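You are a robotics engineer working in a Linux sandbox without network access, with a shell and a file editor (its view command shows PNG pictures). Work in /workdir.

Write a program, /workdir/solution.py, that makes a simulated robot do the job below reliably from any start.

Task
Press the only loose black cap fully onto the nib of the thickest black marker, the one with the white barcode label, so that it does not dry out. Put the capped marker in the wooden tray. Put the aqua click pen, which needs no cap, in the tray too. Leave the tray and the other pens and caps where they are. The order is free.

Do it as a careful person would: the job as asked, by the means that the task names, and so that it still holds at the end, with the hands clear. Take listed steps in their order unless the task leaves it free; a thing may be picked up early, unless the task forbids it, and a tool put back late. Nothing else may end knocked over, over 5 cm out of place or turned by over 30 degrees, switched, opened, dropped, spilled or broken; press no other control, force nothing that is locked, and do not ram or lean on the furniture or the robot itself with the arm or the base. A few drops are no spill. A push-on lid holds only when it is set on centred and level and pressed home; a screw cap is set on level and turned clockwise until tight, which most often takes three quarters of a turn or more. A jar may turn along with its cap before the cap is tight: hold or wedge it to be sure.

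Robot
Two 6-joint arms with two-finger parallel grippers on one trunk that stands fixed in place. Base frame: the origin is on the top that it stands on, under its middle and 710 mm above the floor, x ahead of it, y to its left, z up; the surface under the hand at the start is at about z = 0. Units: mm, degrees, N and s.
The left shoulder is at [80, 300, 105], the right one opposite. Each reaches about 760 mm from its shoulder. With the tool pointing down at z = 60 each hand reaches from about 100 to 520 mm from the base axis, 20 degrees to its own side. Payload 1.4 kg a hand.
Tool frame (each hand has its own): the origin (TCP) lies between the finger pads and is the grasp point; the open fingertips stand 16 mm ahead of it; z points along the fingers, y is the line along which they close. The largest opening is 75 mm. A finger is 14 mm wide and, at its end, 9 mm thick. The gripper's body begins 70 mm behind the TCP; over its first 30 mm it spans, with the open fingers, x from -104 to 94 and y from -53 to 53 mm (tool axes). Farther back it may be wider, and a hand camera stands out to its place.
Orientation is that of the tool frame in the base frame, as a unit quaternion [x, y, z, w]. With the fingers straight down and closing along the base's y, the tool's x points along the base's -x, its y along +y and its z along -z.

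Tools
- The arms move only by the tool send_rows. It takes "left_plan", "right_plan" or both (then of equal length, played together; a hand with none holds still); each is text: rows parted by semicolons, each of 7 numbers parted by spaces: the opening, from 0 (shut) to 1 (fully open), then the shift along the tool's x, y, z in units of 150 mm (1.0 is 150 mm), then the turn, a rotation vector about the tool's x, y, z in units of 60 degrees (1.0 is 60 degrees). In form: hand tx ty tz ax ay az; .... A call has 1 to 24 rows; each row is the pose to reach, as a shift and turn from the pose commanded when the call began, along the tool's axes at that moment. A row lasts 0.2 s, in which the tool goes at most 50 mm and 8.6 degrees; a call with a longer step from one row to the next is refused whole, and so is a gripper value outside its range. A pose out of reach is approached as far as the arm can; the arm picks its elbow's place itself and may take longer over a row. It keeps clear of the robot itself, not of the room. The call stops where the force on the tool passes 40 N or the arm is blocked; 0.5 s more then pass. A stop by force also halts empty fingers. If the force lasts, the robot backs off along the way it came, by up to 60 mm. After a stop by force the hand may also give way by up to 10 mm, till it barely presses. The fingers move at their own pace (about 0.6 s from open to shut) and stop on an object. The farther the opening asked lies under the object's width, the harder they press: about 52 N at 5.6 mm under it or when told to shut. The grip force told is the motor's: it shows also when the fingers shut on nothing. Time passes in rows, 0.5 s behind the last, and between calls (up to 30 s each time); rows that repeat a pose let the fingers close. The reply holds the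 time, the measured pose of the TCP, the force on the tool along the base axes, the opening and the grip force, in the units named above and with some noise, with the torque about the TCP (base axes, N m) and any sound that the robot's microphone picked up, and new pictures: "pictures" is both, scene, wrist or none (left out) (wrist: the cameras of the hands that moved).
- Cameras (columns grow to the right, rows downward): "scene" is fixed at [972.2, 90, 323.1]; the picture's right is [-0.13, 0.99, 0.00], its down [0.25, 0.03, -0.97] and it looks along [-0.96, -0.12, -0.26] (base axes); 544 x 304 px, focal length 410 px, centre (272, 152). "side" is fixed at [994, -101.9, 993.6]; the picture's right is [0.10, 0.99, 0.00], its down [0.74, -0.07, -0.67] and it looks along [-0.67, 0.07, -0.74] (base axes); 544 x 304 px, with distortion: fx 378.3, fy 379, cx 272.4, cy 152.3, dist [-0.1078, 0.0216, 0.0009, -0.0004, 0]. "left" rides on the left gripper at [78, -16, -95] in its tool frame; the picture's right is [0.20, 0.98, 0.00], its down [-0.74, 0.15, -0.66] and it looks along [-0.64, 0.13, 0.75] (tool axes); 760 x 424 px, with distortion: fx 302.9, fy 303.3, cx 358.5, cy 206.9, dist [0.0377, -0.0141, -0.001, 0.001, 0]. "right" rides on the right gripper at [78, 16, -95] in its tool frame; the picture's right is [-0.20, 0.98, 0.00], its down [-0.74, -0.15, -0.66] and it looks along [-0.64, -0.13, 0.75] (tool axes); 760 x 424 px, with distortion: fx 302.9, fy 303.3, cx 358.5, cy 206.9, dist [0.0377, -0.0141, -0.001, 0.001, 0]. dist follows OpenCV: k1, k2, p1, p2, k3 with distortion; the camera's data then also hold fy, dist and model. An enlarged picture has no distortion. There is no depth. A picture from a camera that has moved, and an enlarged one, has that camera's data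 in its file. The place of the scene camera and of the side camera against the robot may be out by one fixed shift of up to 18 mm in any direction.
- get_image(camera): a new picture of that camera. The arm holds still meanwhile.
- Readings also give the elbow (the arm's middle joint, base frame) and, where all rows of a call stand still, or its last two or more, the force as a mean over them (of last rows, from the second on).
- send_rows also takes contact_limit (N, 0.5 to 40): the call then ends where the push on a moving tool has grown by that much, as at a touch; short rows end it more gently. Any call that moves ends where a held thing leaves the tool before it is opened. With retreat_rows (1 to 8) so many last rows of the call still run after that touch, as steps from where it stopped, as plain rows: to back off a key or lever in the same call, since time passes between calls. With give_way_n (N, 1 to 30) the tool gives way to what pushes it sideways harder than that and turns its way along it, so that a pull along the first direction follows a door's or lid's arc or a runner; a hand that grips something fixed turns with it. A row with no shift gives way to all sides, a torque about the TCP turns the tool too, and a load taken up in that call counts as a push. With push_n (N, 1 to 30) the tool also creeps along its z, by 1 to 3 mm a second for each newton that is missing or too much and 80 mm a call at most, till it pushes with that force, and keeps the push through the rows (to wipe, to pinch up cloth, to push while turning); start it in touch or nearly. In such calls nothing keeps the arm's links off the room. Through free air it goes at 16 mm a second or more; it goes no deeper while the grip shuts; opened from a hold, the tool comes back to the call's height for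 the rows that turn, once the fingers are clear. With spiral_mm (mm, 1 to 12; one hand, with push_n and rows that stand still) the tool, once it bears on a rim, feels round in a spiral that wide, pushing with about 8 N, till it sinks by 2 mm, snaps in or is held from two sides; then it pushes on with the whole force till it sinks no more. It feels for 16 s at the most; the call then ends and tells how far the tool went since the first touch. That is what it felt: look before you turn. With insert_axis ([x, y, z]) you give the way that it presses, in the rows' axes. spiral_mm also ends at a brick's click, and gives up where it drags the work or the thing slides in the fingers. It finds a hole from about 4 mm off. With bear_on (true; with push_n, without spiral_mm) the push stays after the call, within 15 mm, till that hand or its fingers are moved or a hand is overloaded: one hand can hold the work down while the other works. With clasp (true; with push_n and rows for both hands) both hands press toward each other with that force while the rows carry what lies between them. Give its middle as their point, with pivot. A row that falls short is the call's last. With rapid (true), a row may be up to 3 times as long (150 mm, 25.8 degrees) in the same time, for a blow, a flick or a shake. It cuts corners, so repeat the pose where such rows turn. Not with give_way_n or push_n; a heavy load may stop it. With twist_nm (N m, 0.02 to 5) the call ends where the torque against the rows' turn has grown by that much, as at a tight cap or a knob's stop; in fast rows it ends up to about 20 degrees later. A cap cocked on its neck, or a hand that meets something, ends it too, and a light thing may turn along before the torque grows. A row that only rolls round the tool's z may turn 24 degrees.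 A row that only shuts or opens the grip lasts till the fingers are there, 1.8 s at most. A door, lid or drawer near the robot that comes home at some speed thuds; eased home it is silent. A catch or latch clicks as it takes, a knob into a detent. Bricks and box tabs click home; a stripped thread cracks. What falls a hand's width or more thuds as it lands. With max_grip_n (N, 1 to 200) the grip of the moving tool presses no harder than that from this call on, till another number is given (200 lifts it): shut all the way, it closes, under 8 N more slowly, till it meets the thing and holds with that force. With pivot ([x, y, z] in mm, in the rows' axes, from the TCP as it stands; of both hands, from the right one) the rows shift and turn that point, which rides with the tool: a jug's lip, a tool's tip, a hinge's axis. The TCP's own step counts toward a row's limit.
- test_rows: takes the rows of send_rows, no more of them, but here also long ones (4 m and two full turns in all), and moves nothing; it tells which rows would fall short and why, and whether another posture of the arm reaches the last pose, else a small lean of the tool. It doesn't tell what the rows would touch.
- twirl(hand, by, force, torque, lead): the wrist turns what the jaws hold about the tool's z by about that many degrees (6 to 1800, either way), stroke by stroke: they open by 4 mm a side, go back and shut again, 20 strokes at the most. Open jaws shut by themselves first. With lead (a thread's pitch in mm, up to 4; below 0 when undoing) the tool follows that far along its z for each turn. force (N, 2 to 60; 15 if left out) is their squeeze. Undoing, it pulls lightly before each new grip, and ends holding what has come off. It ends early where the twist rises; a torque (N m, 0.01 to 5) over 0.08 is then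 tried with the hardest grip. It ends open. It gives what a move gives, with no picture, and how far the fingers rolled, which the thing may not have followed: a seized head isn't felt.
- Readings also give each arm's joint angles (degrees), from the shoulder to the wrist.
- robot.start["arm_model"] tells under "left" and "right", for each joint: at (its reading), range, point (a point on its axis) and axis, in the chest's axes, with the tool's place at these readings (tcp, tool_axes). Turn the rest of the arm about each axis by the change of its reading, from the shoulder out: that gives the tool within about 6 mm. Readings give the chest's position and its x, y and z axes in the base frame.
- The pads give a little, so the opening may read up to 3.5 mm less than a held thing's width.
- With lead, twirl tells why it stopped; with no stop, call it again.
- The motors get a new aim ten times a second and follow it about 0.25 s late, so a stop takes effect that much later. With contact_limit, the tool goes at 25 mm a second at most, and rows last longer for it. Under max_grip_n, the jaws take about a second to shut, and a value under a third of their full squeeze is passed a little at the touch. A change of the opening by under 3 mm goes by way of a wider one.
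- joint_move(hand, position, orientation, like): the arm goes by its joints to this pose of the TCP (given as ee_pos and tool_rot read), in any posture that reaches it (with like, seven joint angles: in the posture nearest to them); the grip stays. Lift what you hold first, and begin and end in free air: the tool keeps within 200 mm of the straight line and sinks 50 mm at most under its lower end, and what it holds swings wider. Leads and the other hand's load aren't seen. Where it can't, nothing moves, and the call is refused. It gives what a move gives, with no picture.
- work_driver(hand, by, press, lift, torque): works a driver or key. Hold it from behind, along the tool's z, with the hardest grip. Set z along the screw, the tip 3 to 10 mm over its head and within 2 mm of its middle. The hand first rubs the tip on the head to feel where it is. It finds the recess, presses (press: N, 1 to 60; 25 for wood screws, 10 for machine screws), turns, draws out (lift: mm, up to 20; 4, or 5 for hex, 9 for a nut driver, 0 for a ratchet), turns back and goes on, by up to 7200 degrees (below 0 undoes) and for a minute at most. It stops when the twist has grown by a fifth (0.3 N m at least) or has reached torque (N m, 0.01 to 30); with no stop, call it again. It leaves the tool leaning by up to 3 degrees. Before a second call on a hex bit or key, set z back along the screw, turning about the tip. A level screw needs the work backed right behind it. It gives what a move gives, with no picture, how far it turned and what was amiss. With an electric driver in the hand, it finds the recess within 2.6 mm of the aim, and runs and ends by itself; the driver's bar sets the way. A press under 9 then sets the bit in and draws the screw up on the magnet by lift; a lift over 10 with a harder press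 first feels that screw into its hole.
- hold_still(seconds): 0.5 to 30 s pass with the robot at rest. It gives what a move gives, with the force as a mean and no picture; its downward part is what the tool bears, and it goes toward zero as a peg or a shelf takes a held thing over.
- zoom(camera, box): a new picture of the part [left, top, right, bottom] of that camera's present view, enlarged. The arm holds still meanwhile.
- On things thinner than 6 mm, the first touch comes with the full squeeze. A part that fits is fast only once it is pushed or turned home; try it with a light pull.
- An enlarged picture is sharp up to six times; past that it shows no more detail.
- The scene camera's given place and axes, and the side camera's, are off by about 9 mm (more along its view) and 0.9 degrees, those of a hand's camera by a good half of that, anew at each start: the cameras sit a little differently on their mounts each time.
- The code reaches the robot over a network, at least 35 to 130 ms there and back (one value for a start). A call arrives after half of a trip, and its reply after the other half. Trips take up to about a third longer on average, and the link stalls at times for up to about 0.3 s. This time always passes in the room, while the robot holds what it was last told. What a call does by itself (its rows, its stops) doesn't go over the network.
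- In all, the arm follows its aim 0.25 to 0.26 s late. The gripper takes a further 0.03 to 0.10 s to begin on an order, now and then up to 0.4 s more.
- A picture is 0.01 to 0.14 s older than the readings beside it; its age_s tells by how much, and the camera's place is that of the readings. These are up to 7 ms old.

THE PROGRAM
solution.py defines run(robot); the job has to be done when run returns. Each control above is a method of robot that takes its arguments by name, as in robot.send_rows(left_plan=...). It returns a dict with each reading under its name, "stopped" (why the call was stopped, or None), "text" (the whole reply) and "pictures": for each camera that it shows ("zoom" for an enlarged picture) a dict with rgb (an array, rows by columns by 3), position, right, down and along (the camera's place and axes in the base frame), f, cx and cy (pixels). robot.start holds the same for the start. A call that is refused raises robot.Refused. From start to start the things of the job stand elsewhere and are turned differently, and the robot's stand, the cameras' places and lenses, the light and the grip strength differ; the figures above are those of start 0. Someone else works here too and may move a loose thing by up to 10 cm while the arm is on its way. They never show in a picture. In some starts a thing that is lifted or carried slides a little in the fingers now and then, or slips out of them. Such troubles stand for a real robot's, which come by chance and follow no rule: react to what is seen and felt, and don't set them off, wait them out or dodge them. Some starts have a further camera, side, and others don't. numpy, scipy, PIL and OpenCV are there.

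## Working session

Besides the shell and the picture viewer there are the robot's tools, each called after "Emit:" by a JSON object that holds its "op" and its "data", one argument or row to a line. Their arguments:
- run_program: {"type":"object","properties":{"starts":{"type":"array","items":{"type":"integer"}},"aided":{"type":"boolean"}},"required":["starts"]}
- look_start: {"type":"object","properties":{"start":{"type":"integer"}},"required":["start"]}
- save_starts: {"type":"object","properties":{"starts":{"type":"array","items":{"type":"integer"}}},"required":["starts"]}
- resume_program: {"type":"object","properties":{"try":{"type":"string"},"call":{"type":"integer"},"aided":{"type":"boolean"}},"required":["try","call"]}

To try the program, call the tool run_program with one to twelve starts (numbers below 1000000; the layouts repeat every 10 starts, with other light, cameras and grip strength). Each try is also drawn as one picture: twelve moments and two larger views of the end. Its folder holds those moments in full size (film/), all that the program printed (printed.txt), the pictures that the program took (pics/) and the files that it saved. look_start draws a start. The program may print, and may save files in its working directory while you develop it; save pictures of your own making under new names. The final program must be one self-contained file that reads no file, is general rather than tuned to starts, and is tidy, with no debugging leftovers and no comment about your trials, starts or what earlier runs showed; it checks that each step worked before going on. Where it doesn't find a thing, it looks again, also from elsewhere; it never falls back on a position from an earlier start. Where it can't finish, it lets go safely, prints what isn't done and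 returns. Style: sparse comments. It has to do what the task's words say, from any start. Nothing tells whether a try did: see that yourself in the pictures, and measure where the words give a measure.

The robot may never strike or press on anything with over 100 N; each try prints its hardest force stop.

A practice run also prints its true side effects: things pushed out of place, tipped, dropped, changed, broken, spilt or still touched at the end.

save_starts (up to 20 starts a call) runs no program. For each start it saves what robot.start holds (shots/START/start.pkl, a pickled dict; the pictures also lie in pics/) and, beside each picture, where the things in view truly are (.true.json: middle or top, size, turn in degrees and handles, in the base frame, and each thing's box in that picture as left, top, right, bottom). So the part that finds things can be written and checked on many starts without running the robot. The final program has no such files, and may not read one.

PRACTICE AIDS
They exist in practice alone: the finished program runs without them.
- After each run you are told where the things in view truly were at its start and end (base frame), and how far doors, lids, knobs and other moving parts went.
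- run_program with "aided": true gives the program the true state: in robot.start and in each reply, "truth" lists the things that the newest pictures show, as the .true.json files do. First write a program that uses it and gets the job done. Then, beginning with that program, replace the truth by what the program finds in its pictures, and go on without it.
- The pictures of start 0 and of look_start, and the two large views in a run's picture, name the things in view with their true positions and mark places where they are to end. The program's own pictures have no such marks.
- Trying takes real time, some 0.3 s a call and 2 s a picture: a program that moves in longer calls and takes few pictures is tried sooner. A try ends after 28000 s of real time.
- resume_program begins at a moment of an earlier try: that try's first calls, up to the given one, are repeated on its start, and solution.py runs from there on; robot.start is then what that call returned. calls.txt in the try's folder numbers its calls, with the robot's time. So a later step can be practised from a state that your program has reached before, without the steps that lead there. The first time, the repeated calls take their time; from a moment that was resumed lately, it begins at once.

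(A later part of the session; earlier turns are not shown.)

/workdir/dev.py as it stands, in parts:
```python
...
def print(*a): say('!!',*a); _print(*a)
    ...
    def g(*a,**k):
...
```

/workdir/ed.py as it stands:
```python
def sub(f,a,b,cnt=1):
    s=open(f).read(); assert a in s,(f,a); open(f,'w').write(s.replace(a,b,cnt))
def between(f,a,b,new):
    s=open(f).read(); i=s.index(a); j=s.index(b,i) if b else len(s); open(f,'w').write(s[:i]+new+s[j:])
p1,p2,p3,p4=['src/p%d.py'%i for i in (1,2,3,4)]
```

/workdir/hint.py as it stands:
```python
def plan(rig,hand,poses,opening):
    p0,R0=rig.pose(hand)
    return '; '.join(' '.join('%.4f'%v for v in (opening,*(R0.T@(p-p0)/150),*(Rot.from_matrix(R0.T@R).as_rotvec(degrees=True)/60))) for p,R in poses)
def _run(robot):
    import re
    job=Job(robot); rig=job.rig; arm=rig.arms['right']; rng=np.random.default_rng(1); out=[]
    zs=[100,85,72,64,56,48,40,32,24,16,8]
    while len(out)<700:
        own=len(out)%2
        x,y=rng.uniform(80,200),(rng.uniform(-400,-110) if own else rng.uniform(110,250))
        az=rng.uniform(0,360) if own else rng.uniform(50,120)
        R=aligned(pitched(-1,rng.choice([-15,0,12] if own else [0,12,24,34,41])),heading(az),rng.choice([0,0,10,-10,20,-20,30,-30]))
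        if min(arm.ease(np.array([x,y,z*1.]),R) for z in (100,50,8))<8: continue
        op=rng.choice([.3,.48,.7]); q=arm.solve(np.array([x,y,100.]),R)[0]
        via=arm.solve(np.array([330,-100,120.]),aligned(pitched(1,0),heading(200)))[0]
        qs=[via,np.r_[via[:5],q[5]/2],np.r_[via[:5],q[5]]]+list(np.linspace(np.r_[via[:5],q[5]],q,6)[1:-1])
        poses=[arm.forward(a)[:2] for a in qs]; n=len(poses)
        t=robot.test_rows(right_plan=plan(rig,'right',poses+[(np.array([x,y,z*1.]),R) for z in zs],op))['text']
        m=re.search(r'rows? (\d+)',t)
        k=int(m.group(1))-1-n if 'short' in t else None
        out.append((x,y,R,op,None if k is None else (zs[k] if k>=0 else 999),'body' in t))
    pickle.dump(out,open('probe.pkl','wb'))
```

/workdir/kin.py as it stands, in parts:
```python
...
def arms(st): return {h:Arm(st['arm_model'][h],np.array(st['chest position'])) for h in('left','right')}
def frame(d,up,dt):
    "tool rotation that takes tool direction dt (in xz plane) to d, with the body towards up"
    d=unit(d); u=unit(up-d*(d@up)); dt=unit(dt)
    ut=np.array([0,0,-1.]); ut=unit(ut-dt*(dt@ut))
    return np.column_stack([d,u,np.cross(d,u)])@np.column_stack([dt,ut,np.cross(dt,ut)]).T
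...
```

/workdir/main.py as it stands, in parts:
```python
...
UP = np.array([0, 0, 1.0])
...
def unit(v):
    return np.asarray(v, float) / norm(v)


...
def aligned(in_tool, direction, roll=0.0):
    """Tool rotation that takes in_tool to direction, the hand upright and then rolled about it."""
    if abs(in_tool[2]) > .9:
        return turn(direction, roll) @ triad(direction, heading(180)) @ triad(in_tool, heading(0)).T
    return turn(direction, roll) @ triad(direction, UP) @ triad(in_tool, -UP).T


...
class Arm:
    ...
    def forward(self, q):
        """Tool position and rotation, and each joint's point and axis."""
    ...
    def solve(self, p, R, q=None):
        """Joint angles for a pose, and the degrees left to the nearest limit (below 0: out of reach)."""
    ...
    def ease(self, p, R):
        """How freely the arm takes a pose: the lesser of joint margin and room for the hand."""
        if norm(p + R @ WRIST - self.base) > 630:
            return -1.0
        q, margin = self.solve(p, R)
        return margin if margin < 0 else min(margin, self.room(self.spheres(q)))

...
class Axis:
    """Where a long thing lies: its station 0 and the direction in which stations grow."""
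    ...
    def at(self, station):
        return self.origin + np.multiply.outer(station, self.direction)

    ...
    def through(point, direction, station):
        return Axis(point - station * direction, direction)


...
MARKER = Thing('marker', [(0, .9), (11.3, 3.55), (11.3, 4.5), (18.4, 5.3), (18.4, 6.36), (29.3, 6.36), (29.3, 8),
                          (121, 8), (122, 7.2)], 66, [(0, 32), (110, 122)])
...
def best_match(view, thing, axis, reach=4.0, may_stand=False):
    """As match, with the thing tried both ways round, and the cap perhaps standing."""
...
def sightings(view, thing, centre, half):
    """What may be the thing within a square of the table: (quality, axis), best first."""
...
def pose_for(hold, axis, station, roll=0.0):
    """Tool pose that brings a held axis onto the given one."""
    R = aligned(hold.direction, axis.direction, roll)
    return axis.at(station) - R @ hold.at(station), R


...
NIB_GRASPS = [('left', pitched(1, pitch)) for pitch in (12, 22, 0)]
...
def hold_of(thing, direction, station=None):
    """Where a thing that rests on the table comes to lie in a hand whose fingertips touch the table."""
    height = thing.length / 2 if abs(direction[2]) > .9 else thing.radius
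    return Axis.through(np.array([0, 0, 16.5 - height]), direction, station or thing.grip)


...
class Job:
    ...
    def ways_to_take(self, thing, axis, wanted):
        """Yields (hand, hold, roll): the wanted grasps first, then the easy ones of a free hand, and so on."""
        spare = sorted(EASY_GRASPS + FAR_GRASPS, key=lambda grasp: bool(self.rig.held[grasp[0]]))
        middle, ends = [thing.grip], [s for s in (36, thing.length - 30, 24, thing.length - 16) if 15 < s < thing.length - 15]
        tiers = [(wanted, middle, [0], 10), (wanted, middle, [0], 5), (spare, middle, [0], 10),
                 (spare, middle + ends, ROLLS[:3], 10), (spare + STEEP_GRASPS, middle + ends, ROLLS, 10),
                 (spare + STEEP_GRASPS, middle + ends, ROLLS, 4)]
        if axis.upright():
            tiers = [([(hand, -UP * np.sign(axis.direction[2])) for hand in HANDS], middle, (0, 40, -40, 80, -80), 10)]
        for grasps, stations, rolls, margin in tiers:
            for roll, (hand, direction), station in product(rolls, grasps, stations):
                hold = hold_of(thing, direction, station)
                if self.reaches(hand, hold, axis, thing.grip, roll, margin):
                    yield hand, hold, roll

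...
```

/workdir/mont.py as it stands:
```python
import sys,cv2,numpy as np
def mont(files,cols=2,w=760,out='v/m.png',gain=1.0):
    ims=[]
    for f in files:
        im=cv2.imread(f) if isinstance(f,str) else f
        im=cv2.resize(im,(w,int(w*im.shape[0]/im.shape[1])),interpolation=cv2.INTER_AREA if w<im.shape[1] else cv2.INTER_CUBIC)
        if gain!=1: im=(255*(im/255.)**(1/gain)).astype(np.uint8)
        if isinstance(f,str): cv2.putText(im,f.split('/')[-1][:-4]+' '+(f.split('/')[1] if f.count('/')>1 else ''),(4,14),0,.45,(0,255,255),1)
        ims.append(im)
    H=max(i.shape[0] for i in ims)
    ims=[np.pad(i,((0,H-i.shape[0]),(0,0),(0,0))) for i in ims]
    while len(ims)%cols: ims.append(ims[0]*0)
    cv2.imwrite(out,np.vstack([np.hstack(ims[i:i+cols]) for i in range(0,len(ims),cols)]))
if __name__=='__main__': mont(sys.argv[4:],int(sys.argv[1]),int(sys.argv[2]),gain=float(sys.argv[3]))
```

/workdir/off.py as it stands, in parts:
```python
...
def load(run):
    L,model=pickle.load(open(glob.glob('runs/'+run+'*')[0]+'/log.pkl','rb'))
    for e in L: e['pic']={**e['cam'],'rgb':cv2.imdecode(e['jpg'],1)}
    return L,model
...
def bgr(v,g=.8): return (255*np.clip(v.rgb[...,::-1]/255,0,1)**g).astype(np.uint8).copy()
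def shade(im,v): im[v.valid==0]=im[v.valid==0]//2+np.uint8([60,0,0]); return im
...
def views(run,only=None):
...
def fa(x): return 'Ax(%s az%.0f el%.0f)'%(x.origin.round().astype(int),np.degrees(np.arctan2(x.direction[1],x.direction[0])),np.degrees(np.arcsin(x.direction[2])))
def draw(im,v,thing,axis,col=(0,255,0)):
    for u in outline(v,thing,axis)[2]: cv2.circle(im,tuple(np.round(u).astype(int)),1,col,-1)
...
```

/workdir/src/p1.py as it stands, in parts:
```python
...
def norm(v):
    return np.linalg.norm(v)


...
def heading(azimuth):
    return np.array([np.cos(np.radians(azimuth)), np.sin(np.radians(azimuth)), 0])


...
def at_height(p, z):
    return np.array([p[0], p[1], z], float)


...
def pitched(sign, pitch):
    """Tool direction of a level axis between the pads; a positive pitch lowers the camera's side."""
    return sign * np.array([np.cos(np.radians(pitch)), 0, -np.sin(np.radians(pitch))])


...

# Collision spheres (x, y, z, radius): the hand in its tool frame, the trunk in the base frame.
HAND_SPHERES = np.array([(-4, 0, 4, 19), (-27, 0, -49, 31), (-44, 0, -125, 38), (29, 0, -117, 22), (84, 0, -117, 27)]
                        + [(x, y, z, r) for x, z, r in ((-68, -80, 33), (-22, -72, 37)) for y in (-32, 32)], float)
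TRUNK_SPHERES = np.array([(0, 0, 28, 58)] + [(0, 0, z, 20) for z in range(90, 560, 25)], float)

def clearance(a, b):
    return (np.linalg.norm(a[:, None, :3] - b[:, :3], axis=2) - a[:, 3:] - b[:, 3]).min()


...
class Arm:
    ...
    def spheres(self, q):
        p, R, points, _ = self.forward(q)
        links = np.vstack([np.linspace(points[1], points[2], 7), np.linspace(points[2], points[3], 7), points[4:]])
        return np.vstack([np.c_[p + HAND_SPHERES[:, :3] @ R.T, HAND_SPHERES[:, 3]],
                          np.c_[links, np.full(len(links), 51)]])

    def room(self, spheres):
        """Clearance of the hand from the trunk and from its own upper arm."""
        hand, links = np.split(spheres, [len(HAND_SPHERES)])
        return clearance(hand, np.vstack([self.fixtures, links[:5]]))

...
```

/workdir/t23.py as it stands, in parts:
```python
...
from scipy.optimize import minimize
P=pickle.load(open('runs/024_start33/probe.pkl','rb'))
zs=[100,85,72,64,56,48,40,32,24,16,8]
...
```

```bash
cd /workdir && cat > t24.py <<'E'
from off import *
from scipy.optimize import minimize
P=pickle.load(open('runs/024_start33/probe.pkl','rb'))
zs=[100,85,72,64,56,48,40,32,24,16,8]
D=[]
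for x,y,R,op,z,b in P:
    if z==999 or (z and not b): continue
    if z is None: D.append((x,y,8,R,op,1))
    else: D+= [(x,y,z,R,op,-1),(x,y,zs[zs.index(z)-1],R,op,1)]
p=np.array([d[:3] for d in D],float); Rs=np.array([d[3] for d in D]); op=np.array([d[4] for d in D]); lab=np.array([d[5] for d in D])
sg=np.sign(p[:,1])
def cl(v):
    c=np.c_[np.full(len(p),v[0]),sg*v[1],np.full(len(p),v[2])]
    t=np.einsum('nji,nj->ni',Rs,c-p); t[:,1]=np.abs(t[:,1])
    S=v[4:].reshape(-1,4)
    d=[np.linalg.norm(t-np.c_[np.full(len(p),s[0]),s[1]+(k<2)*v[3]*op*37.5,np.full(len(p),s[2])],axis=1)-s[3] for k,s in enumerate(S)]
    return np.min(d,0),np.argmin(d,0)
def loss(v): return np.logaddexp(0,-lab*cl(v)[0]/1.5).sum()
rng=np.random.default_rng(0); best=None
for k in range(4):
    v0=np.r_[60,235,0,1, 0,5,0,85, -20,15,-40,95, -50,30,-70,100]+rng.normal(0,4*(k>0),16)*np.r_[1,1,1,0,np.ones(12)]
    v=minimize(loss,v0,method='L-BFGS-B').x; c,w=cl(v); print(v[:4],v[4:].reshape(-1,4).tolist().__repr__()[:0],np.round(v[4:]).reshape(-1,4).tolist(),round(loss(v)),'wrong',((c*lab)<0).sum(),np.bincount(w[lab<0]))
E
python3 t24.py
```

```text
[ 61.1 236.7  28.5   0.2]  [[-12.0, 23.0, -3.0, 73.0], [-29.0, 13.0, -35.0, 92.0], [-88.0, 39.0, -50.0, 67.0]] 211 wrong 83 [74 40 24]
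[ 64.  234.8  30.    0.3]  [[-16.0, 19.0, -8.0, 75.0], [-2.0, 62.0, -42.0, 42.0], [-74.0, 34.0, -49.0, 72.0]] 222 wrong 93 [96  8 34]
[ 61.1 236.7  28.5   0.2]  [[-12.0, 23.0, -3.0, 73.0], [-29.0, 13.0, -35.0, 92.0], [-88.0, 39.0, -50.0, 67.0]] 211 wrong 83 [74 40 24]
[ 64.  234.8  30.1   0.3]  [[-16.0, 19.0, -8.0, 75.0], [-2.0, 62.0, -42.0, 42.0], [-74.0, 34.0, -49.0, 72.0]] 222 wrong 93 [96  8 34]
```

```bash
cd /workdir && cat >> t23.py <<'E'
print()
for c in ([60,237,25],[60,245,15],[50,250,10]):
    d=(np.linalg.norm(C-c,axis=2)-HAND_SPHERES[:,3]).min(1)
    print(c,'blocked',np.percentile(d[lab<0],[10,50,75,90,100]).round(),'free',np.percentile(d[lab>0],[1,10,20,30]).round())
    a=Axis.through(np.array([130,169,8.]),heading(90),61)
    for hand,sign,pitch,st in (('r',-1,12,66),('r',-1,24,66),('r',-1,12,36),('l',1,0,66),('l',1,-15,66)):
        hold=hold_of(MARKER,pitched(sign,pitch),st); p,R=pose_for(hold,a,66)
        print('  ',hand,pitch,st,(np.linalg.norm(p+HAND_SPHERES[:,:3]@R.T-c,axis=1)-HAND_SPHERES[:,3]).min().round(),end='')
    print()
E
python3 t23.py | tail -6; for r in 012_start13 015_start23 016_start23; do grep -E "pick marker|meet|touch_down|pick  ->" runs/$r/trace.txt | head -5 | cut -c1-170; done
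```

```text
[60, 237, 25] blocked [50. 65. 71. 75. 88.] free [48. 61. 69. 74.]
   r 12 66 59.0   r 24 66 70.0   r 12 36 69.0   l 0 66 76.0   l -15 66 80.0
[60, 245, 15] blocked [ 60.  75.  81.  85. 101.] free [58. 71. 78. 83.]
   r 12 66 71.0   r 24 66 79.0   r 12 36 81.0   l 0 66 84.0   l -15 66 84.0
[50, 250, 10] blocked [ 71.  85.  91.  96. 105.] free [69. 81. 88. 94.]
   r 12 66 80.0   r 24 66 90.0   r 12 36 91.0   l 0 66 94.0   l -15 66 95.0
   58 c36  p11    touch_down 0.3 z=22.1 F=[-1.0, -0.5, 1.4]
   61 c38  p11   pick  -> True
   65 c42  p13   > pick marker left [ 1.  0. -0.] 0
   68 c44  p13    TEXT ["left hand out of reach, approached as far as the arm can: row 3 (row 3: the arm would meet the robot's body; short by 14.0 mm and 0.0 degrees)"]
   69 c46  p14    TEXT ["left hand out of reach, approached as far as the arm can: row 1 (row 1: the arm would meet the robot's body; short by 17.0 mm and 0.0 degrees)"]
   63 c37  p11   > pick marker right [-1.  -0.   0.2] 0
   75 c41  p12     TEXT ["right hand out of reach, approached as far as the arm can: row 1 (row 1: the arm would meet the robot's body; short by 4.0 mm and 0.0 degrees)"]
   79 c43  p13     TEXT ["right hand out of reach, approached as far as the arm can: row 1 (row 1: the arm would meet the robot's body; short by 7.0 mm and 1.0 degrees)"]
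   80 c45  p14     TEXT ["right hand out of reach, approached as far as the arm can: row 1 (row 1: the arm would meet the robot's body; short by 7.0 mm and 0.0 degrees)"]
   83 c46  p14   pick  -> False
```

```bash
cd /workdir && for r in 012_start13 016_start23; do echo $r; grep -E "pick |meet|touch_down|lay_aside|grip|!!" runs/$r/trace.txt | sed 's/out of reach, approached as far as the arm can//' | head -22 | cut -c1-130; done; grep -c "meet the robot" runs/018*/trace.txt
```

```text
012_start13
   50 c29  p9    > pick cap right [-1. -0.  0.] 0
   58 c36  p11    touch_down 0.3 z=22.1 F=[-1.0, -0.5, 1.4]
   59 c37  p11    grip right 0 gap 15.2 f 52
   61 c38  p11   pick  -> True
   65 c42  p13   > pick marker left [ 1.  0. -0.] 0
   68 c44  p13    TEXT ["left hand : row 3 (row 3: the arm would meet the robot's body; short by 14.0 mm and 0.0 degrees)"]
   69 c46  p14    TEXT ["left hand : row 1 (row 1: the arm would meet the robot's body; short by 17.0 mm and 0.0 degrees)"]
   73 c48  p15    TEXT ["left hand : row 1 (row 1: the arm would meet the robot's body; short by 7.0 mm and 0.0 degrees)"]
   75 c49  p15     TEXT ["left hand : row 1 (row 1: the arm would meet the robot's body; short by 4.0 mm and 0.0 degrees)"]
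   76 c50  p15     TEXT ["left hand : row 1 (row 1: the arm would meet the robot's body; short by 4.0 mm and 0.0 degrees)"]
   76 c51  p15     TEXT ["left hand : row 2 (row 2: the arm would meet the robot's body; short by 6.0 mm and 0.0 degrees)"]
   77 c52  p15     TEXT ["left hand : row 2 (row 2: the arm would meet the robot's body; short by 6.0 mm and 0.0 degrees)"]
   78 c52  p15    touch_down 51.8 z=70.8 F=[-0.4, -0.4, 0.5]
   78 c52  p15   pick  -> False
   80 c56  p17   > pick marker left [ 1.  0. -0.] 0
   85 c58  p17    TEXT ["left hand : row 3 (row 3: the arm would meet the robot's body; short by 19.0 mm and 0.0 degrees)"]
   86 c60  p18    TEXT ["left hand : row 1 (row 1: the arm would meet the robot's body; short by 18.0 mm and 0.0 degrees)"]
   89 c62  p19    TEXT ["left hand : row 1 (row 1: the arm would meet the robot's body; short by 8.0 mm and 0.0 degrees)"]
   91 c63  p19     TEXT ["left hand : row 2 (row 2: the arm would meet the robot's body; short by 5.0 mm and 0.0 degrees)"]
   92 c64  p19     TEXT ["left hand : row 2 (row 2: the arm would meet the robot's body; short by 5.0 mm and 0.0 degrees)"]
   93 c65  p19     TEXT ["left hand : row 1 (row 1: the arm would meet the robot's body; short by 3.0 mm and 0.0 degrees)"]
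   94 c66  p19     TEXT ["left hand : row 1 (row 1: the arm would meet the robot's body; short by 3.0 mm and 0.0 degrees)"]
016_start23
   63 c37  p11   > pick marker right [-1.  -0.   0.2] 0
   75 c41  p12     TEXT ["right hand : row 1 (row 1: the arm would meet the robot's body; short by 4.0 mm and 0.0 degrees)"]
   79 c43  p13     TEXT ["right hand : row 1 (row 1: the arm would meet the robot's body; short by 7.0 mm and 1.0 degrees)"]
   80 c45  p14     TEXT ["right hand : row 1 (row 1: the arm would meet the robot's body; short by 7.0 mm and 0.0 degrees)"]
   83 c46  p14   pick  -> False
   86 c51  p16   > pick marker right [-0.9 -0.   0.4] 0
   94 c57  p18     TEXT ["right hand : row 1 (row 1: the arm would meet the robot's body; short by 4.0 mm and 0.0 degrees)"]
   97 c58  p18   pick  -> False
   99 c62  p20   > pick marker right [-0.8 -0.   0.6] 0
  108 c68  p22     TEXT ["right hand : row 2 (row 2: the arm would meet the robot's body; short by 6.0 mm and 0.0 degrees)"]
  111 c69  p22   pick  -> False
  114 c73  p24   > pick marker right [-1.  -0.   0.2] 0
  121 c77  p25     TEXT ["right hand : row 1 (row 1: the arm would meet the robot's body; short by 8.0 mm and 0.0 degrees)"]
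  125 c79  p26     TEXT ["right hand : row 2 (row 2: the arm would meet the robot's body; short by 9.0 mm and 0.0 degrees)"]
  128 c80  p26   pick  -> False
  130 c84  p28   > pick marker right [-0.9 -0.   0.4] 0
  138 c88  p29     TEXT ["right hand : row 1 (row 1: the arm would meet the robot's body; short by 5.0 mm and 0.0 degrees)"]
  141 c90  p30     TEXT ["right hand : row 2 (row 2: the arm would meet the robot's body; short by 8.0 mm and 0.0 degrees)"]
  144 c91  p30   pick  -> False
  146 c95  p32   > pick marker right [-0.8 -0.   0.6] 0
  155 c101 p34     TEXT ["right hand : row 2 (row 2: the arm would meet the robot's body; short by 5.0 mm and 0.0 degrees)"]
  158 c102 p34   pick  -> False
runs/018_start30/trace.txt:0
runs/018_start31/trace.txt:0
runs/018_start32/trace.txt:0
runs/018_start34/trace.txt:0
runs/018_start35/trace.txt:0
runs/018_start36/trace.txt:0
runs/018_start37/trace.txt:0
runs/018_start38/trace.txt:0
runs/018_start39/trace.txt:0
runs/018_start40/trace.txt:0
```

```bash
cd /workdir && grep -E "pick |touch_down|lay_aside|grip|!!|examine marker" runs/016_start23/trace.txt | sed -n 1,40p | grep -v "pick  -> False" | cut -c1-110 | awk 'NR<4||NR>11' | head -22; python3 - <<'E'
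s=open('hint.py').read()
s=s[:s.index('def _run')]+'''def _run(robot):
    import re
    job=Job(robot); rig=job.rig; arm=rig.arms['right']; rng=np.random.default_rng(2); out=[]
    via=arm.solve(np.array([330,-100,120.]),aligned(pitched(1,0),heading(200)))[0]
    while len(out)<1300:
        own=len(out)%3==0; sg=-1 if own else 1
        az=rng.uniform(0,360) if own else rng.uniform(30,140)
        R=aligned(pitched(-1,rng.uniform(-15,20) if own else rng.uniform(0,45)),heading(az),rng.uniform(-35,35))
        B=np.array([rng.uniform(60,120),sg*rng.uniform(190,270),rng.uniform(5,25)])
        d=unit(heading(-sg*rng.uniform(-10,80))+UP*rng.choice([0,0,.4,1]))
        A=B+130*d
        if min(arm.ease(B+k*d,R) for k in (130,90,55))<8: continue
        op=rng.choice([0,.3,.48,.7]); q=arm.solve(A,R)[0]
        qs=[via,np.r_[via[:5],q[5]/2],np.r_[via[:5],q[5]]]+list(np.linspace(np.r_[via[:5],q[5]],q,6)[1:])
        poses=[arm.forward(a)[:2] for a in qs]; n=len(poses)
        ks=np.arange(122,-5,-8)[:16]
        t=robot.test_rows(right_plan=plan(rig,'right',poses+[(B+k*d,R) for k in ks],op))['text']
        m=re.search(r'\\(row (\\d+): ([^;]*); short by ([\\d.]+)',t)
        out.append((B,d,R,op,m and (int(m.group(1))-1-n,m.group(2),float(m.group(3)))))
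    pickle.dump(out,open('probe.pkl','wb'))
'''
open('hint.py','w').write(s)
E
cat main.py dev.py hint.py > solution.py
```

```text
   63 c37  p11    examine marker Ax([123 101  13] az89 el0)
   63 c37  p11   > pick marker right [-1.  -0.   0.2] 0
   86 c51  p16    examine marker Ax([111 125  25] az86 el0)
  146 c95  p32   > pick marker right [-0.8 -0.   0.6] 0
  160 c106 p36    examine marker Ax([112 125  24] az86 el0)
  160 c106 p36   > pick marker left [ 1.  0. -0.] 10
  203 c124 p42    examine marker Ax([123 101  13] az89 el0)
  203 c124 p42   > pick marker left [ 1.  0. -0.] 10
  222 c133 p44    touch_down 2.9 z=21.7 F=[0.7, -0.2, 3.3]
  224 c134 p44    grip left 0 gap 15.2 f 52
  225 c135 p44   pick  -> True
  225 c135 p44   > lay_aside left [[left [ 1.   0.  -0.2]] [left [ 0.9  0.  -0.4]] [left [ 1.  0. -0.]]]
  234 c140 p44    touch_down 6.8 z=23.3 F=[-1.1, 1.5, 0.3]
  235 c141 p44    grip left 28 gap 28.0 f 0
  238 c146 p46    examine marker Ax([228 -76  14] az120 el0)
  238 c146 p46   > pick marker left [ 1.   0.  -0.2] 0
  249 c153 p48    touch_down -0.5 z=22.2 F=[-0.8, 2.2, 0.6]
  250 c154 p48    grip left 0 gap 15.1 f 52
  252 c155 p48   pick  -> True
  262 c161 p50   > pick cap right [-1. -0.  0.] 0
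  272 c168 p52    touch_down 0.4 z=22.0 F=[0.7, -0.9, 1.9]
  273 c169 p52    grip right 0 gap 13.7 f 52
```

Emit:
{"op": "resume_program", "data": {
  "try": "runs/020_start33",
  "call": 76
}}

```text
start 33: the program ran to its end; ended at 447 s after 1300 calls; force stops 0; side effects: none; picture: runs/025_start33/film.png
truly, at the start (base frame, mm): thick black marker middle [130.0, 169.0, 8.0], turned -180.0 degrees; wooden pen tray middle [387.0, -165.0, 12.0], turned -32.0 degrees; aqua click pen middle [410.0, 64.0, 5.0], turned -160.0 degrees; pen holder middle [427.0, 376.0, 51.0], turned -83.0 degrees; black brush pen middle [323.0, 284.0, 5.0], turned -98.0 degrees; black double marker middle [317.0, 272.0, 5.0], turned -99.0 degrees; phone stand middle [402.0, -423.0, 37.0], turned -114.0 degrees; peach gel pen middle [296.0, 265.0, 5.0], turned -99.0 degrees; black sign pen middle [307.0, 239.0, 5.0], turned -99.0 degrees; grey twin-tip pen middle [287.0, 256.0, 4.0], turned -100.0 degrees; olive gel pen middle [283.0, 329.0, 4.0], turned -94.0 degrees; grey rollerball pen middle [284.0, 365.0, 5.0], turned -92.0 degrees; long double marker cap middle [252.0, 283.0, 6.0], turned 81.0 degrees; white gel pen cap middle [290.0, 156.0, 4.0], turned -90.0 degrees; pen button middle [391.0, 117.0, 4.0], slid to -0.0 (shut 0.0, open 5.0); long red twin marker cap middle [312.0, 134.0, 5.0], turned -88.0 degrees
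truly, at the end (base frame, mm): thick black marker middle [92.0, 258.0, 9.0], turned 0.0 degrees; wooden pen tray middle [387.0, -165.0, 12.0], turned -32.0 degrees; aqua click pen middle [410.0, 64.0, 5.0], turned -160.0 degrees; white gel pen middle [236.0, 156.0, 4.0], turned -90.0 degrees; broad pen nib middle [226.0, 266.0, 4.0], turned to 0.0 degrees (shut 0.0, open 2.0); frosted gel pen middle [250.0, 181.0, 4.0], turned -97.0 degrees; blue gel pen middle [240.0, 114.0, 9.0], turned -89.0 degrees; sponge middle [220.0, 640.0, 16.0]; black charcoal pencil middle [258.0, 141.0, 4.0], turned -88.0 degrees; long double marker cap middle [252.0, 283.0, 6.0], turned 81.0 degrees; grey twin marker middle [274.0, 126.0, 11.0], turned -88.0 degrees; red twin marker middle [273.0, 132.0, 5.0], turned -88.0 degrees; black gel pen middle [248.0, 92.0, 4.0], turned -90.0 degrees; grey twin-tip pen middle [287.0, 256.0, 4.0], turned -100.0 degrees; dark sketching pencil middle [269.0, 109.0, 4.0], turned -90.0 degrees; black fine liner middle [271.0, 101.0, 4.0], turned -90.0 degrees
truly, parts that move: pen button slides from 0 (shut) to 5 (open) mm: -0 at the start, -0 to -0 on the way, -0 at the end; broad pen nib turns from 0 (shut) to 2 (open) degrees: 0 at the start, 0 to 0 on the way, 0 at the end
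```

```bash
cd /workdir && cat > t25.py <<'E'
from off import *
from collections import Counter
P=pickle.load(open('runs/025_start33/probe.pkl','rb'))
print(Counter(p[4] and (p[4][0]>0,p[4][1][:30]) for p in P).most_common(6))
ks=np.arange(122,-5,-8)[:16]
G=[(B+(ks[m[0]]+m[2])*d,R,op,m[2]) for B,d,R,op,m in P if m and m[0]>0 and 'body' in m[1]]
print(Counter(g[3] for g in G).most_common(12))
p=np.array([g[0] for g in G]); Rs=np.array([g[1] for g in G]); op=np.array([g[2] for g in G]); sg=np.sign(p[:,1])
def cl(v,nb):
    S=v[4*nb:].reshape(-1,5); out=[]
    for b in v[:4*nb].reshape(-1,4):
        c=np.c_[np.full(len(p),b[0]),sg*b[1],np.full(len(p),b[2])]
        t=np.einsum('nji,nj->ni',Rs,c-p); t[:,1]=np.abs(t[:,1])
        out+=[np.linalg.norm(t-np.c_[np.full(len(p),s[0]),s[1]+s[4]*op*37.5,np.full(len(p),s[2])],axis=1)-s[3]-b[3] for s in S]
    return np.min(out,0),np.argmin(out,0)
rng=np.random.default_rng(0); res=[]
for k in range(24):
    nb=1
    v0=np.r_[60,237,20,60, 0,5,0,25,1, -20,15,-40,35,1, -60,30,-60,35,0, -20,40,-70,35,0, -85,30,-70,25,0]
    v0=v0+rng.normal(0,8,len(v0))*np.r_[1,1,1,0,np.tile([1,1,1,.5,.03],5)]
    f=least_squares(lambda v:np.r_[cl(v,nb)[0],v[3]-60,(v-v0)*.01],v0,loss='soft_l1',f_scale=1.5); res.append((f.cost,f.x))
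for c,v in sorted(res,key=lambda r:r[0])[:3]:
    e,w=cl(v,1); print(round(c),v[:4],v[4:].reshape(-1,5).round(1).tolist(),np.bincount(w),np.percentile(e,[1,10,50,90,99]))
E
python3 t25.py
```

```text
[((True, "the arm would meet the robot's"), 1260), (None, 30), ((True, 'the arm would meet the other a'), 9), ((False, 'joint 6 at its end (1 is at th'), 1)]
[(4.0, 175), (9.0, 168), (5.0, 163), (8.0, 160), (10.0, 141), (6.0, 141), (7.0, 140), (3.0, 100), (11.0, 60), (12.0, 12)]
3184 [ 61.9 232.   44.7  59.9] [[-2.6, 26.1, 6.7, -1.0, 0.0], [-31.6, 31.1, -1.2, -5.8, 0.0], [-49.4, 35.5, -23.2, -1.9, 0.0], [-6.1, 38.7, -38.2, 2.5, 0.0], [-87.5, 41.3, -55.7, 1.9, -0.1]] [366 228 225 360  81] [-10.3  -3.9   0.    3.3  13. ]
3184 [ 61.9 232.   44.7  60. ] [[-31.1, 31.0, -1.5, -5.2, -0.0], [-6.0, 38.6, -38.1, 2.5, 0.0], [-49.6, 35.5, -23.3, -1.9, 0.0], [-2.3, 26.5, 7.2, -1.6, 0.0], [-87.5, 41.3, -55.8, 1.9, -0.1]] [239 365 224 351  81] [-10.1  -3.8   0.    3.3  13. ]
3293 [ 61.8 232.5  46.3  59.9] [[-5.1, 25.2, 4.6, 1.3, 0.0], [-14.1, 33.3, -51.4, 11.1, -0.0], [-42.6, 32.9, -14.3, -2.0, 0.0], [2.9, 44.6, -24.6, -9.9, 0.0], [-86.9, 40.9, -56.0, 2.0, -0.0]] [388 170 383 220  99] [-10.8  -3.9  -0.1   3.5  12.6]
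```

```bash
cd /workdir && python3 - <<'E'
s=open('t25.py').read()
s=s[:s.index('def cl')]+'''
def cl(v):
    out=[]
    for s in v[3:].reshape(-1,4):
        for side in (1,-1):
            c=p+Rs@np.array([s[0],side*s[1],s[2]]); 
            e=np.c_[c[:,0]-v[0],v[1]-np.abs(c[:,1]),c[:,2]-v[2]]
            out.append(np.linalg.norm(np.maximum(e,0),axis=1)+np.minimum(e.max(1),0)-s[3])
    return np.min(out,0),np.argmin(out,0)//2
rng=np.random.default_rng(0); res=[]
for k in range(16):
    v0=np.r_[95,200,45, 0,35,5,18, -20,35,-25,25, -50,35,-50,25, -10,40,-60,25, -85,30,-65,20]
    v0=v0+rng.normal(0,6,len(v0))
    f=least_squares(lambda v:np.r_[cl(v)[0],(v-v0)*.03],v0,loss='soft_l1',f_scale=1.5); res.append((f.cost,f.x))
for c,v in sorted(res,key=lambda r:r[0])[:3]:
    e,w=cl(v); print(round(c),v[:3],v[3:].reshape(-1,4).round().tolist(),np.bincount(w),np.percentile(e,[1,10,50,90,99]))
'''
open('t26.py','w').write(s)
E
python3 t26.py | tail -3
```

```text
3604 [ 64.6 228.9  50. ] [[2.0, 38.0, -2.0, 45.0], [-25.0, 28.0, 1.0, 52.0], [-89.0, 43.0, -57.0, 55.0], [-6.0, 39.0, -42.0, 58.0], [-49.0, 36.0, -26.0, 55.0]] [373 312  77 254 244] [-8.5 -4.3  0.   4.1 11.1]
3604 [ 65.2 228.4  49.9] [[6.0, 40.0, -1.0, 41.0], [-23.0, 27.0, -1.0, 54.0], [-49.0, 36.0, -25.0, 54.0], [-6.0, 39.0, -42.0, 57.0], [-89.0, 43.0, -57.0, 54.0]] [335 328 255 265  77] [-8.4 -4.1  0.   4.1 11.1]
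3606 [ 65.8 227.7  50. ] [[8.0, 41.0, 2.0, 37.0], [-23.0, 27.0, -1.0, 53.0], [-49.0, 36.0, -25.0, 53.0], [-5.0, 39.0, -40.0, 56.0], [-88.0, 42.0, -57.0, 54.0]] [306 327 250 299  78] [-8.3 -4.2  0.   3.9 11.3]
```

```bash
cd /workdir && python3 - <<'E'
s=open('t25.py').read()
s=s[:s.index('def cl')]+'''
c=np.c_[np.full(len(p),62),sg*232,np.full(len(p),45)]
t=np.einsum('nji,nj->ni',Rs,c-p)
EXTRA=np.array([(x,s*y,z,r) for x,y,z,r in ((-3,26,7,0),(-32,31,-1,-6),(-49,35,-23,-2),(-6,39,-38,2),(-88,41,-56,1)) for s in (1,-1)],float)
for name,S in (('old',HAND_SPHERES),('extra',EXTRA),('both',np.vstack([HAND_SPHERES,EXTRA]))):
    d=np.linalg.norm(t[:,None]-S[:,:3],axis=2)-S[:,3]-60
    print(name,np.percentile(d.min(1),[1,10,50,90,99]),np.bincount(d.argmin(1)))
print(np.percentile(np.linalg.norm(t[:,None]-HAND_SPHERES[:,:3],axis=2)-HAND_SPHERES[:,3]-60,[0,1,10],axis=0))
'''
open('t27.py','w').write(s)
E
python3 t27.py | tail -6
```

```text
old [-25.8 -14.3  -1.3   7.4  13.9] [527  70   0   0   6  12 156 119 370]
extra [-11.2  -3.9  -0.    3.2  13.3] [310  67 200  25 201  22 219 137  73   6]
both [-25.8 -14.3  -2.9   1.9   5. ] [216  31   0   0   6   8  90 109 273 204  28 146   3 135   9   0   0   2]
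[[-30.6 -19.    7.3 -12.9 -27.5 -14.7 -22.3 -26.3 -33.1]
 [-21.  -10.3  29.9   6.    2.2  -2.3 -11.8 -16.4 -20.7]
 [ -7.4   1.4  42.8  30.9  29.5  23.5   1.3  -3.   -8.2]]
```

```bash
cd /workdir && cat > e7.py <<'E'
from ed import *
sub(p1,"""TRUNK_SPHERES =""","""JAW_SPHERES = np.array([(x, side * y, z, r) for side in (1, -1) for x, y, z, r in (
    (-3, 26, 7, 10), (-32, 31, -1, 4), (-49, 35, -23, 8), (-6, 39, -38, 12), (-88, 41, -56, 11))], float)
PLATE_SPHERES = np.array([(62, 232, 45, 49), (62, -232, 45, 49), (62, 368, 45, 49), (62, -368, 45, 49)], float)
TRUNK_SPHERES =""")
sub(p1,"# Collision spheres (x, y, z, radius): the hand in its tool frame, the trunk in the base frame.",
"# Collision spheres (x, y, z, radius): hand and jaws in the tool frame, foot plates and trunk in the base frame.")
sub(p1,"""        return np.vstack([np.c_[p + HAND_SPHERES[:, :3] @ R.T, HAND_SPHERES[:, 3]],
                          np.c_[links, np.full(len(links), 51)]])""",
"""        hand = np.vstack([JAW_SPHERES, HAND_SPHERES])
        return np.vstack([np.c_[p + hand[:, :3] @ R.T, hand[:, 3]], np.c_[links, np.full(len(links), 51)]])""")
sub(p1,'''"""Clearance of the hand from the trunk and from its own upper arm."""
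        hand, links = np.split(spheres, [len(HAND_SPHERES)])
        return clearance(hand, np.vstack([self.fixtures, links[:5]]))''',
'''"""Clearance of the hand from the trunk, the arms' feet and its own upper arm."""
        jaws, hand, links = np.split(spheres, np.cumsum([len(JAW_SPHERES), len(HAND_SPHERES)]))
        return min(clearance(hand, np.vstack([self.fixtures, links[:5]])), clearance(jaws, PLATE_SPHERES))''')
E
python3 e7.py; cat > t28.py <<'E'
from off import *
L,model=load('017_start33'); 
class R: start={**L[0]['state'],'arm_model':model}
job=Job(R)
for (x,y) in eval(sys.argv[1]):
    a=Axis.through(np.array([x,y,8.]),heading(90),61)
    out=[]; t=time.time()
    for hand,hold,roll in islice(job.ways_to_take(MARKER,a,NIB_GRASPS),4):
        p,Rr=pose_for(hold,a,MARKER.grip,roll)
        st=(np.array([0,0,16.5-8])-hold.origin)@hold.direction
        out.append('%s s%.0f p%.0f%+d r%d e%.0f'%(hand[0],st,np.degrees(np.arcsin(-hold.direction[2]*np.sign(hold.direction[0]))),np.sign(hold.direction[0]),roll,job.rig.arms[hand].ease(p,Rr)))
    print(x,y,out,round(time.time()-t,1))
E
python3 t28.py "[(130,169),(123,162),(135,178),(180,219),(126,225),(92,258),(150,250),(170,260),(150,310),(100,200),(110,230)]"
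```

```text
130 169 ['l s24 p0+1 r0 e18', 'l s36 p-15+1 r0 e26', 'l s24 p-15+1 r0 e26', 'r s24 p24-1 r0 e18'] 1.4
123 162 ['l s24 p0+1 r0 e18', 'l s36 p-15+1 r0 e23', 'l s24 p-15+1 r0 e18', 'r s36 p24-1 r0 e12'] 1.3
135 178 ['l s24 p0+1 r0 e15', 'l s36 p-15+1 r0 e23', 'l s24 p-15+1 r0 e28', 'r s24 p24-1 r0 e14'] 1.4
180 219 ['l s66 p12+1 r0 e13', 'l s66 p0+1 r0 e20', 'l s66 p12+1 r0 e13', 'l s66 p0+1 r0 e20'] 0.1
126 225 ['l s24 p-15+1 r10 e10', 'l s24 p0+1 r20 e8', 'l s24 p-15+1 r20 e9', 'l s24 p0+1 r30 e8'] 20.5
92 258 [] 20.4
150 250 ['l s36 p0+1 r20 e10', 'l s24 p0+1 r20 e14', 'l s24 p12+1 r20 e11', 'l s36 p-15+1 r20 e11'] 6.7
170 260 ['l s24 p0+1 r0 e10', 'l s24 p-15+1 r0 e13', 'r s36 p34-1 r0 e10', 'r s24 p34-1 r0 e14'] 1.0
150 310 ['r s36 p41-1 r20 e10', 'l s92 p0-1 r30 e13', 'l s106 p0-1 r30 e12', 'l s106 p12-1 r30 e12'] 6.7
100 200 ['l s24 p-15+1 r20 e20', 'l s24 p0+1 r30 e18', 'l s24 p-15+1 r30 e19', 'l s24 p-15+1 r10 e10'] 15.4
110 230 [] 21.4
```

```bash
cd /workdir && python3 - <<'E'
from ed import *
sub(p4,"for roll, (hand, direction), station in product(rolls, grasps, stations):","for roll, station, (hand, direction) in product(rolls, stations, grasps):")
E
cat > t29.py <<'E'
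from off import *
V=views('016_start23',only=[10,11,15,16]); ims=[]
true=Axis.through(np.array([126,162,10.]),heading(89),61)
for k in (10,15):
    v,z=V[k-1],V[k]
    f=sightings(v,MARKER,true.at(61),135); print([(round(q,2),fa(a)) for q,a in f[:2]])
    q,a=best_match(z,MARKER,f[0][1],8,True); print(round(q,2),fa(a))
    im=shade(bgr(v),v); draw(im,v,MARKER,f[0][1]); ims.append(im)
    im=shade(bgr(z),z); draw(im,z,MARKER,a); ims.append(im)
mont(ims,2,700)
E
python3 t29.py
```

```text
[(np.float64(0.93), 'Ax([124 102  15] az90 el-4)'), (np.float32(0.39), 'Ax([244 254   8] az-95 el0)')]
0.73 Ax([123 102  19] az89 el-5)
[(np.float64(0.66), 'Ax([113 128  18] az87 el-3)'), (np.float32(0.38), 'Ax([122 140   8] az115 el0)')]
0.78 Ax([111 125  23] az86 el2)
```

View /workdir/v/m.png

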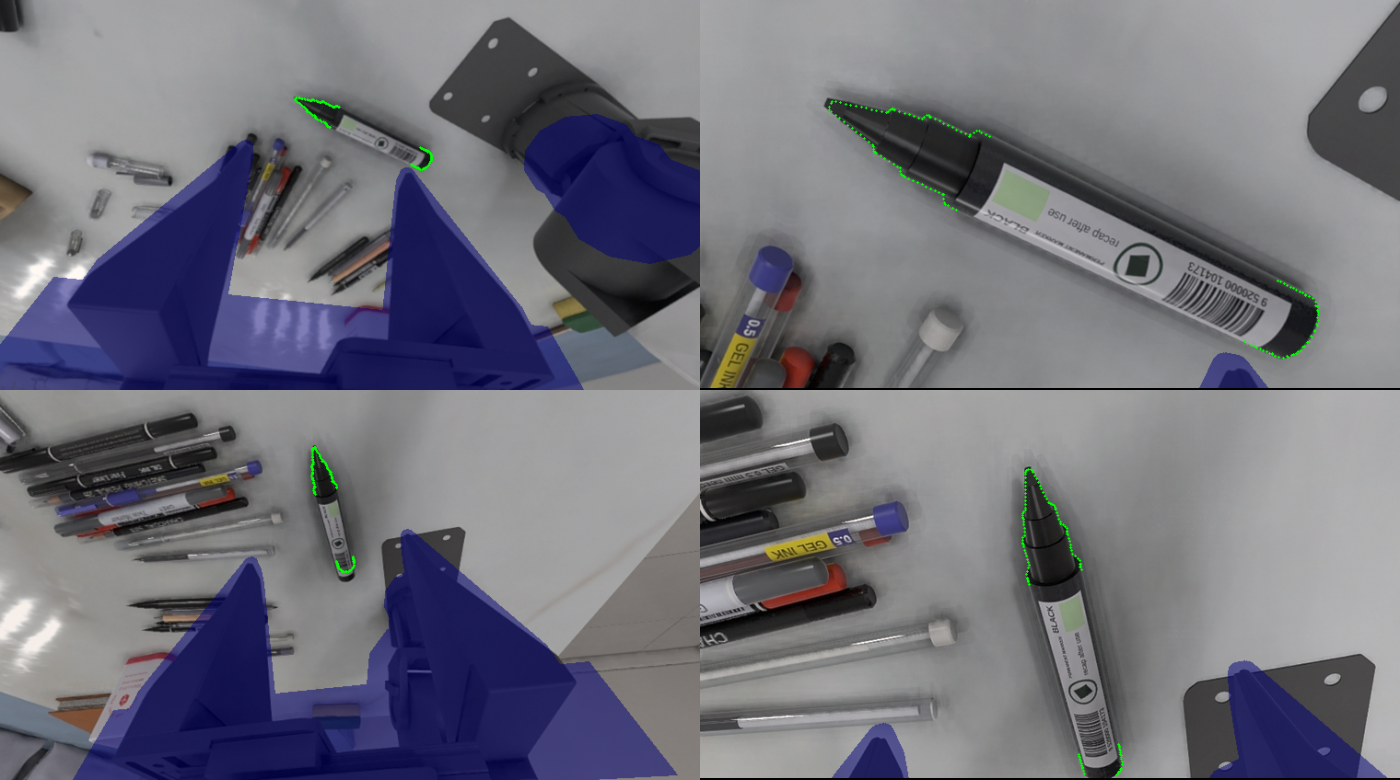

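```bash
cd /workdir && cat > t30.py <<'E'
from off import *
from multiprocessing import Pool
L,model=load('017_start33'); 
class R: start={**L[0]['state'],'arm_model':model}
job=Job(R)
def best(x,y,stations,rolls):
    a=Axis.through(np.array([x,y,8.]),heading(90),61); b=(-9,)
    for (hand,sign,pitch),st,roll in product([('left',1,-15),('left',1,0),('left',-1,-15),('left',-1,0),('right',-1,24),('right',-1,41),('left',1,-28)],stations,rolls):
        hold=hold_of(MARKER,pitched(sign,pitch),st); p,Rr=pose_for(hold,a,66,roll); arm=job.rig.arms[hand]
        jaws=np.c_[p+JAW_SPHERES[:,:3]@Rr.T,JAW_SPHERES[:,3]]
        if clearance(jaws,PLATE_SPHERES)<max(b[0],0): continue
        e=arm.ease(p,Rr)
        if e>b[0]: e=min(e,arm.ease(p+30*UP,Rr),arm.ease(at_height(p,72),Rr)+4)
        if e>b[0]: b=(e,hand[0],sign,pitch,st,roll)
        if e>12: break
    return b
def row(y):
    return '%d '%y+' | '.join('%3.0f %3.0f %-14s'%(best(x,y,(36,24,92,106),(0,10,20,30,-20))[0],(b:=best(x+27,y,(24,10,113),(0,10,20,-10,-20)))[0],''.join('%s,'%v for v in b[1:])) for x in (90,110,130,150))
with Pool(2) as pool: print('\n'.join(pool.map(row,(215,235,255,275,295,315))))
E
time python3 t30.py
```

```text
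215  -1  17 l,1,-15,10,10, |   4  16 l,1,-15,24,10, |  12  20 l,1,-15,24,0,  |  15  20 l,1,-15,24,0, 
235  -9   1 l,1,-15,10,20, |  -9  12 l,1,-15,10,10, |   1  16 l,1,-15,24,0,  |  14  20 l,1,-15,24,0, 
255  -9  -9                |  -1   1 l,1,0,10,20,   |   2  12 l,1,-15,24,20, |  20  20 l,1,-15,24,0, 
275  -9  -9                |  -9  -1 r,-1,24,113,20, |  -1  12 l,1,-15,10,20, |  17  16 l,1,-15,24,0, 
295  -9  -9                |  -9  -1 r,-1,24,113,20, |  -1  13 l,1,0,10,20,   |  15  16 l,1,-15,24,10,
315  -9  -9                |  -1  -1 r,-1,24,24,20, |   4  12 l,-1,0,113,20, |  21  16 l,1,-15,10,10,
real	0m8.524s
user	0m10.521s
sys	0m0.652s
```

```bash
cd /workdir && for s in 30 31 32 34 35 36 37 38 39 40; do echo "$s: $(grep -E 'examine|look_down None|pick  -> False|!! [^D]' runs/018_start$s/trace.txt | grep -v 'examine tray' | sed -E 's/^ *([0-9]+) c[0-9]+ +p[0-9]+ +//; s/examine //; s/Ax\(\[ */(/; s/ +-?[0-9]+\] az/ az/; s/ el-?[0-9]+//; s/ +/ /g' | tr '\n' ';' | cut -c1-420)"; done
```

```text
30: marker (178 107 az89);cap (219 -49 az-178);capped marker (202 -17 az123);capped marker (199 -15 az123);aqua pen (479 15 az109);aqua pen (478 16 az109);aqua pen (151 72 az-58);look_down None;pick -> False;aqua pen (153 152 az-61);
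31: marker None;marker (181 180 az87);cap (220 -1 az178);!! Setback: the nib missed the cap;capped marker (377 -76 az157);capped marker (377 -78 az157);aqua pen (471 82 az109);aqua pen (438 185 az-71);aqua pen (286 -38 az-2);
32: marker (178 126 az92);cap (231 -69 az-179);capped marker (112 -165 az39);capped marker (113 -165 az39);aqua pen (438 141 az-69);aqua pen (435 134 az-69);aqua pen (176 6 az-81);
34: marker (181 71 az90);cap (227 -119 az179);capped marker (176 -130 az97);capped marker (177 -129 az97);aqua pen (439 81 az-71);aqua pen (441 82 az-70);
35: marker (177 109 az88);cap (214 -58 az-179);capped marker (165 -139 az83);capped marker (165 -139 az83);aqua pen (470 16 az108);aqua pen (475 18 az108);aqua pen (180 -7 az-98);
36: marker (173 120 az84);cap (219 -57 az-179);capped marker (276 -89 az-176);capped marker (275 -87 az-175);aqua pen (469 19 az104);aqua pen (471 24 az104);look_down None;pick -> False;aqua pen (482 175 az-56);aqua pen (186 -72 az106);
37: marker (175 117 az91);cap (214 -62 az178);capped marker (178 -151 az96);capped marker (177 -150 az96);aqua pen (434 134 az-70);aqua pen (436 123 az-69);aqua pen (193 -126 az96);
38: marker (179 96 az89);cap (221 -51 az-179);!! Setback: the cap slipped from the right hand;cap (248 -53 az174);capped marker (219 -119 az101);capped marker (218 -119 az101);aqua pen (447 98 az-71);aqua pen (449 103 az-71);aqua pen (217 -110 az101);look_down None;pick -> False;aqua pen (115 -43 az-71);
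39: marker (181 99 az86);look_down None;pick -> False;marker None;marker None;marker (104 68 az93);marker (179 -18 az94);cap (215 -56 az-177);capped marker (220 -103 az106);capped marker (222 -103 az106);aqua pen (479 -7 az106);aqua pen (479 -8 az106);aqua pen (214 -102 az105);
40: marker (178 108 az88);look_down None;pick -> False;marker (167 48 az88);cap (219 -49 az-179);capped marker (216 -16 az122);capped marker (215 -15 az122);aqua pen (477 13 az108);aqua pen (478 15 az108);aqua pen (141 54 az-38);
```

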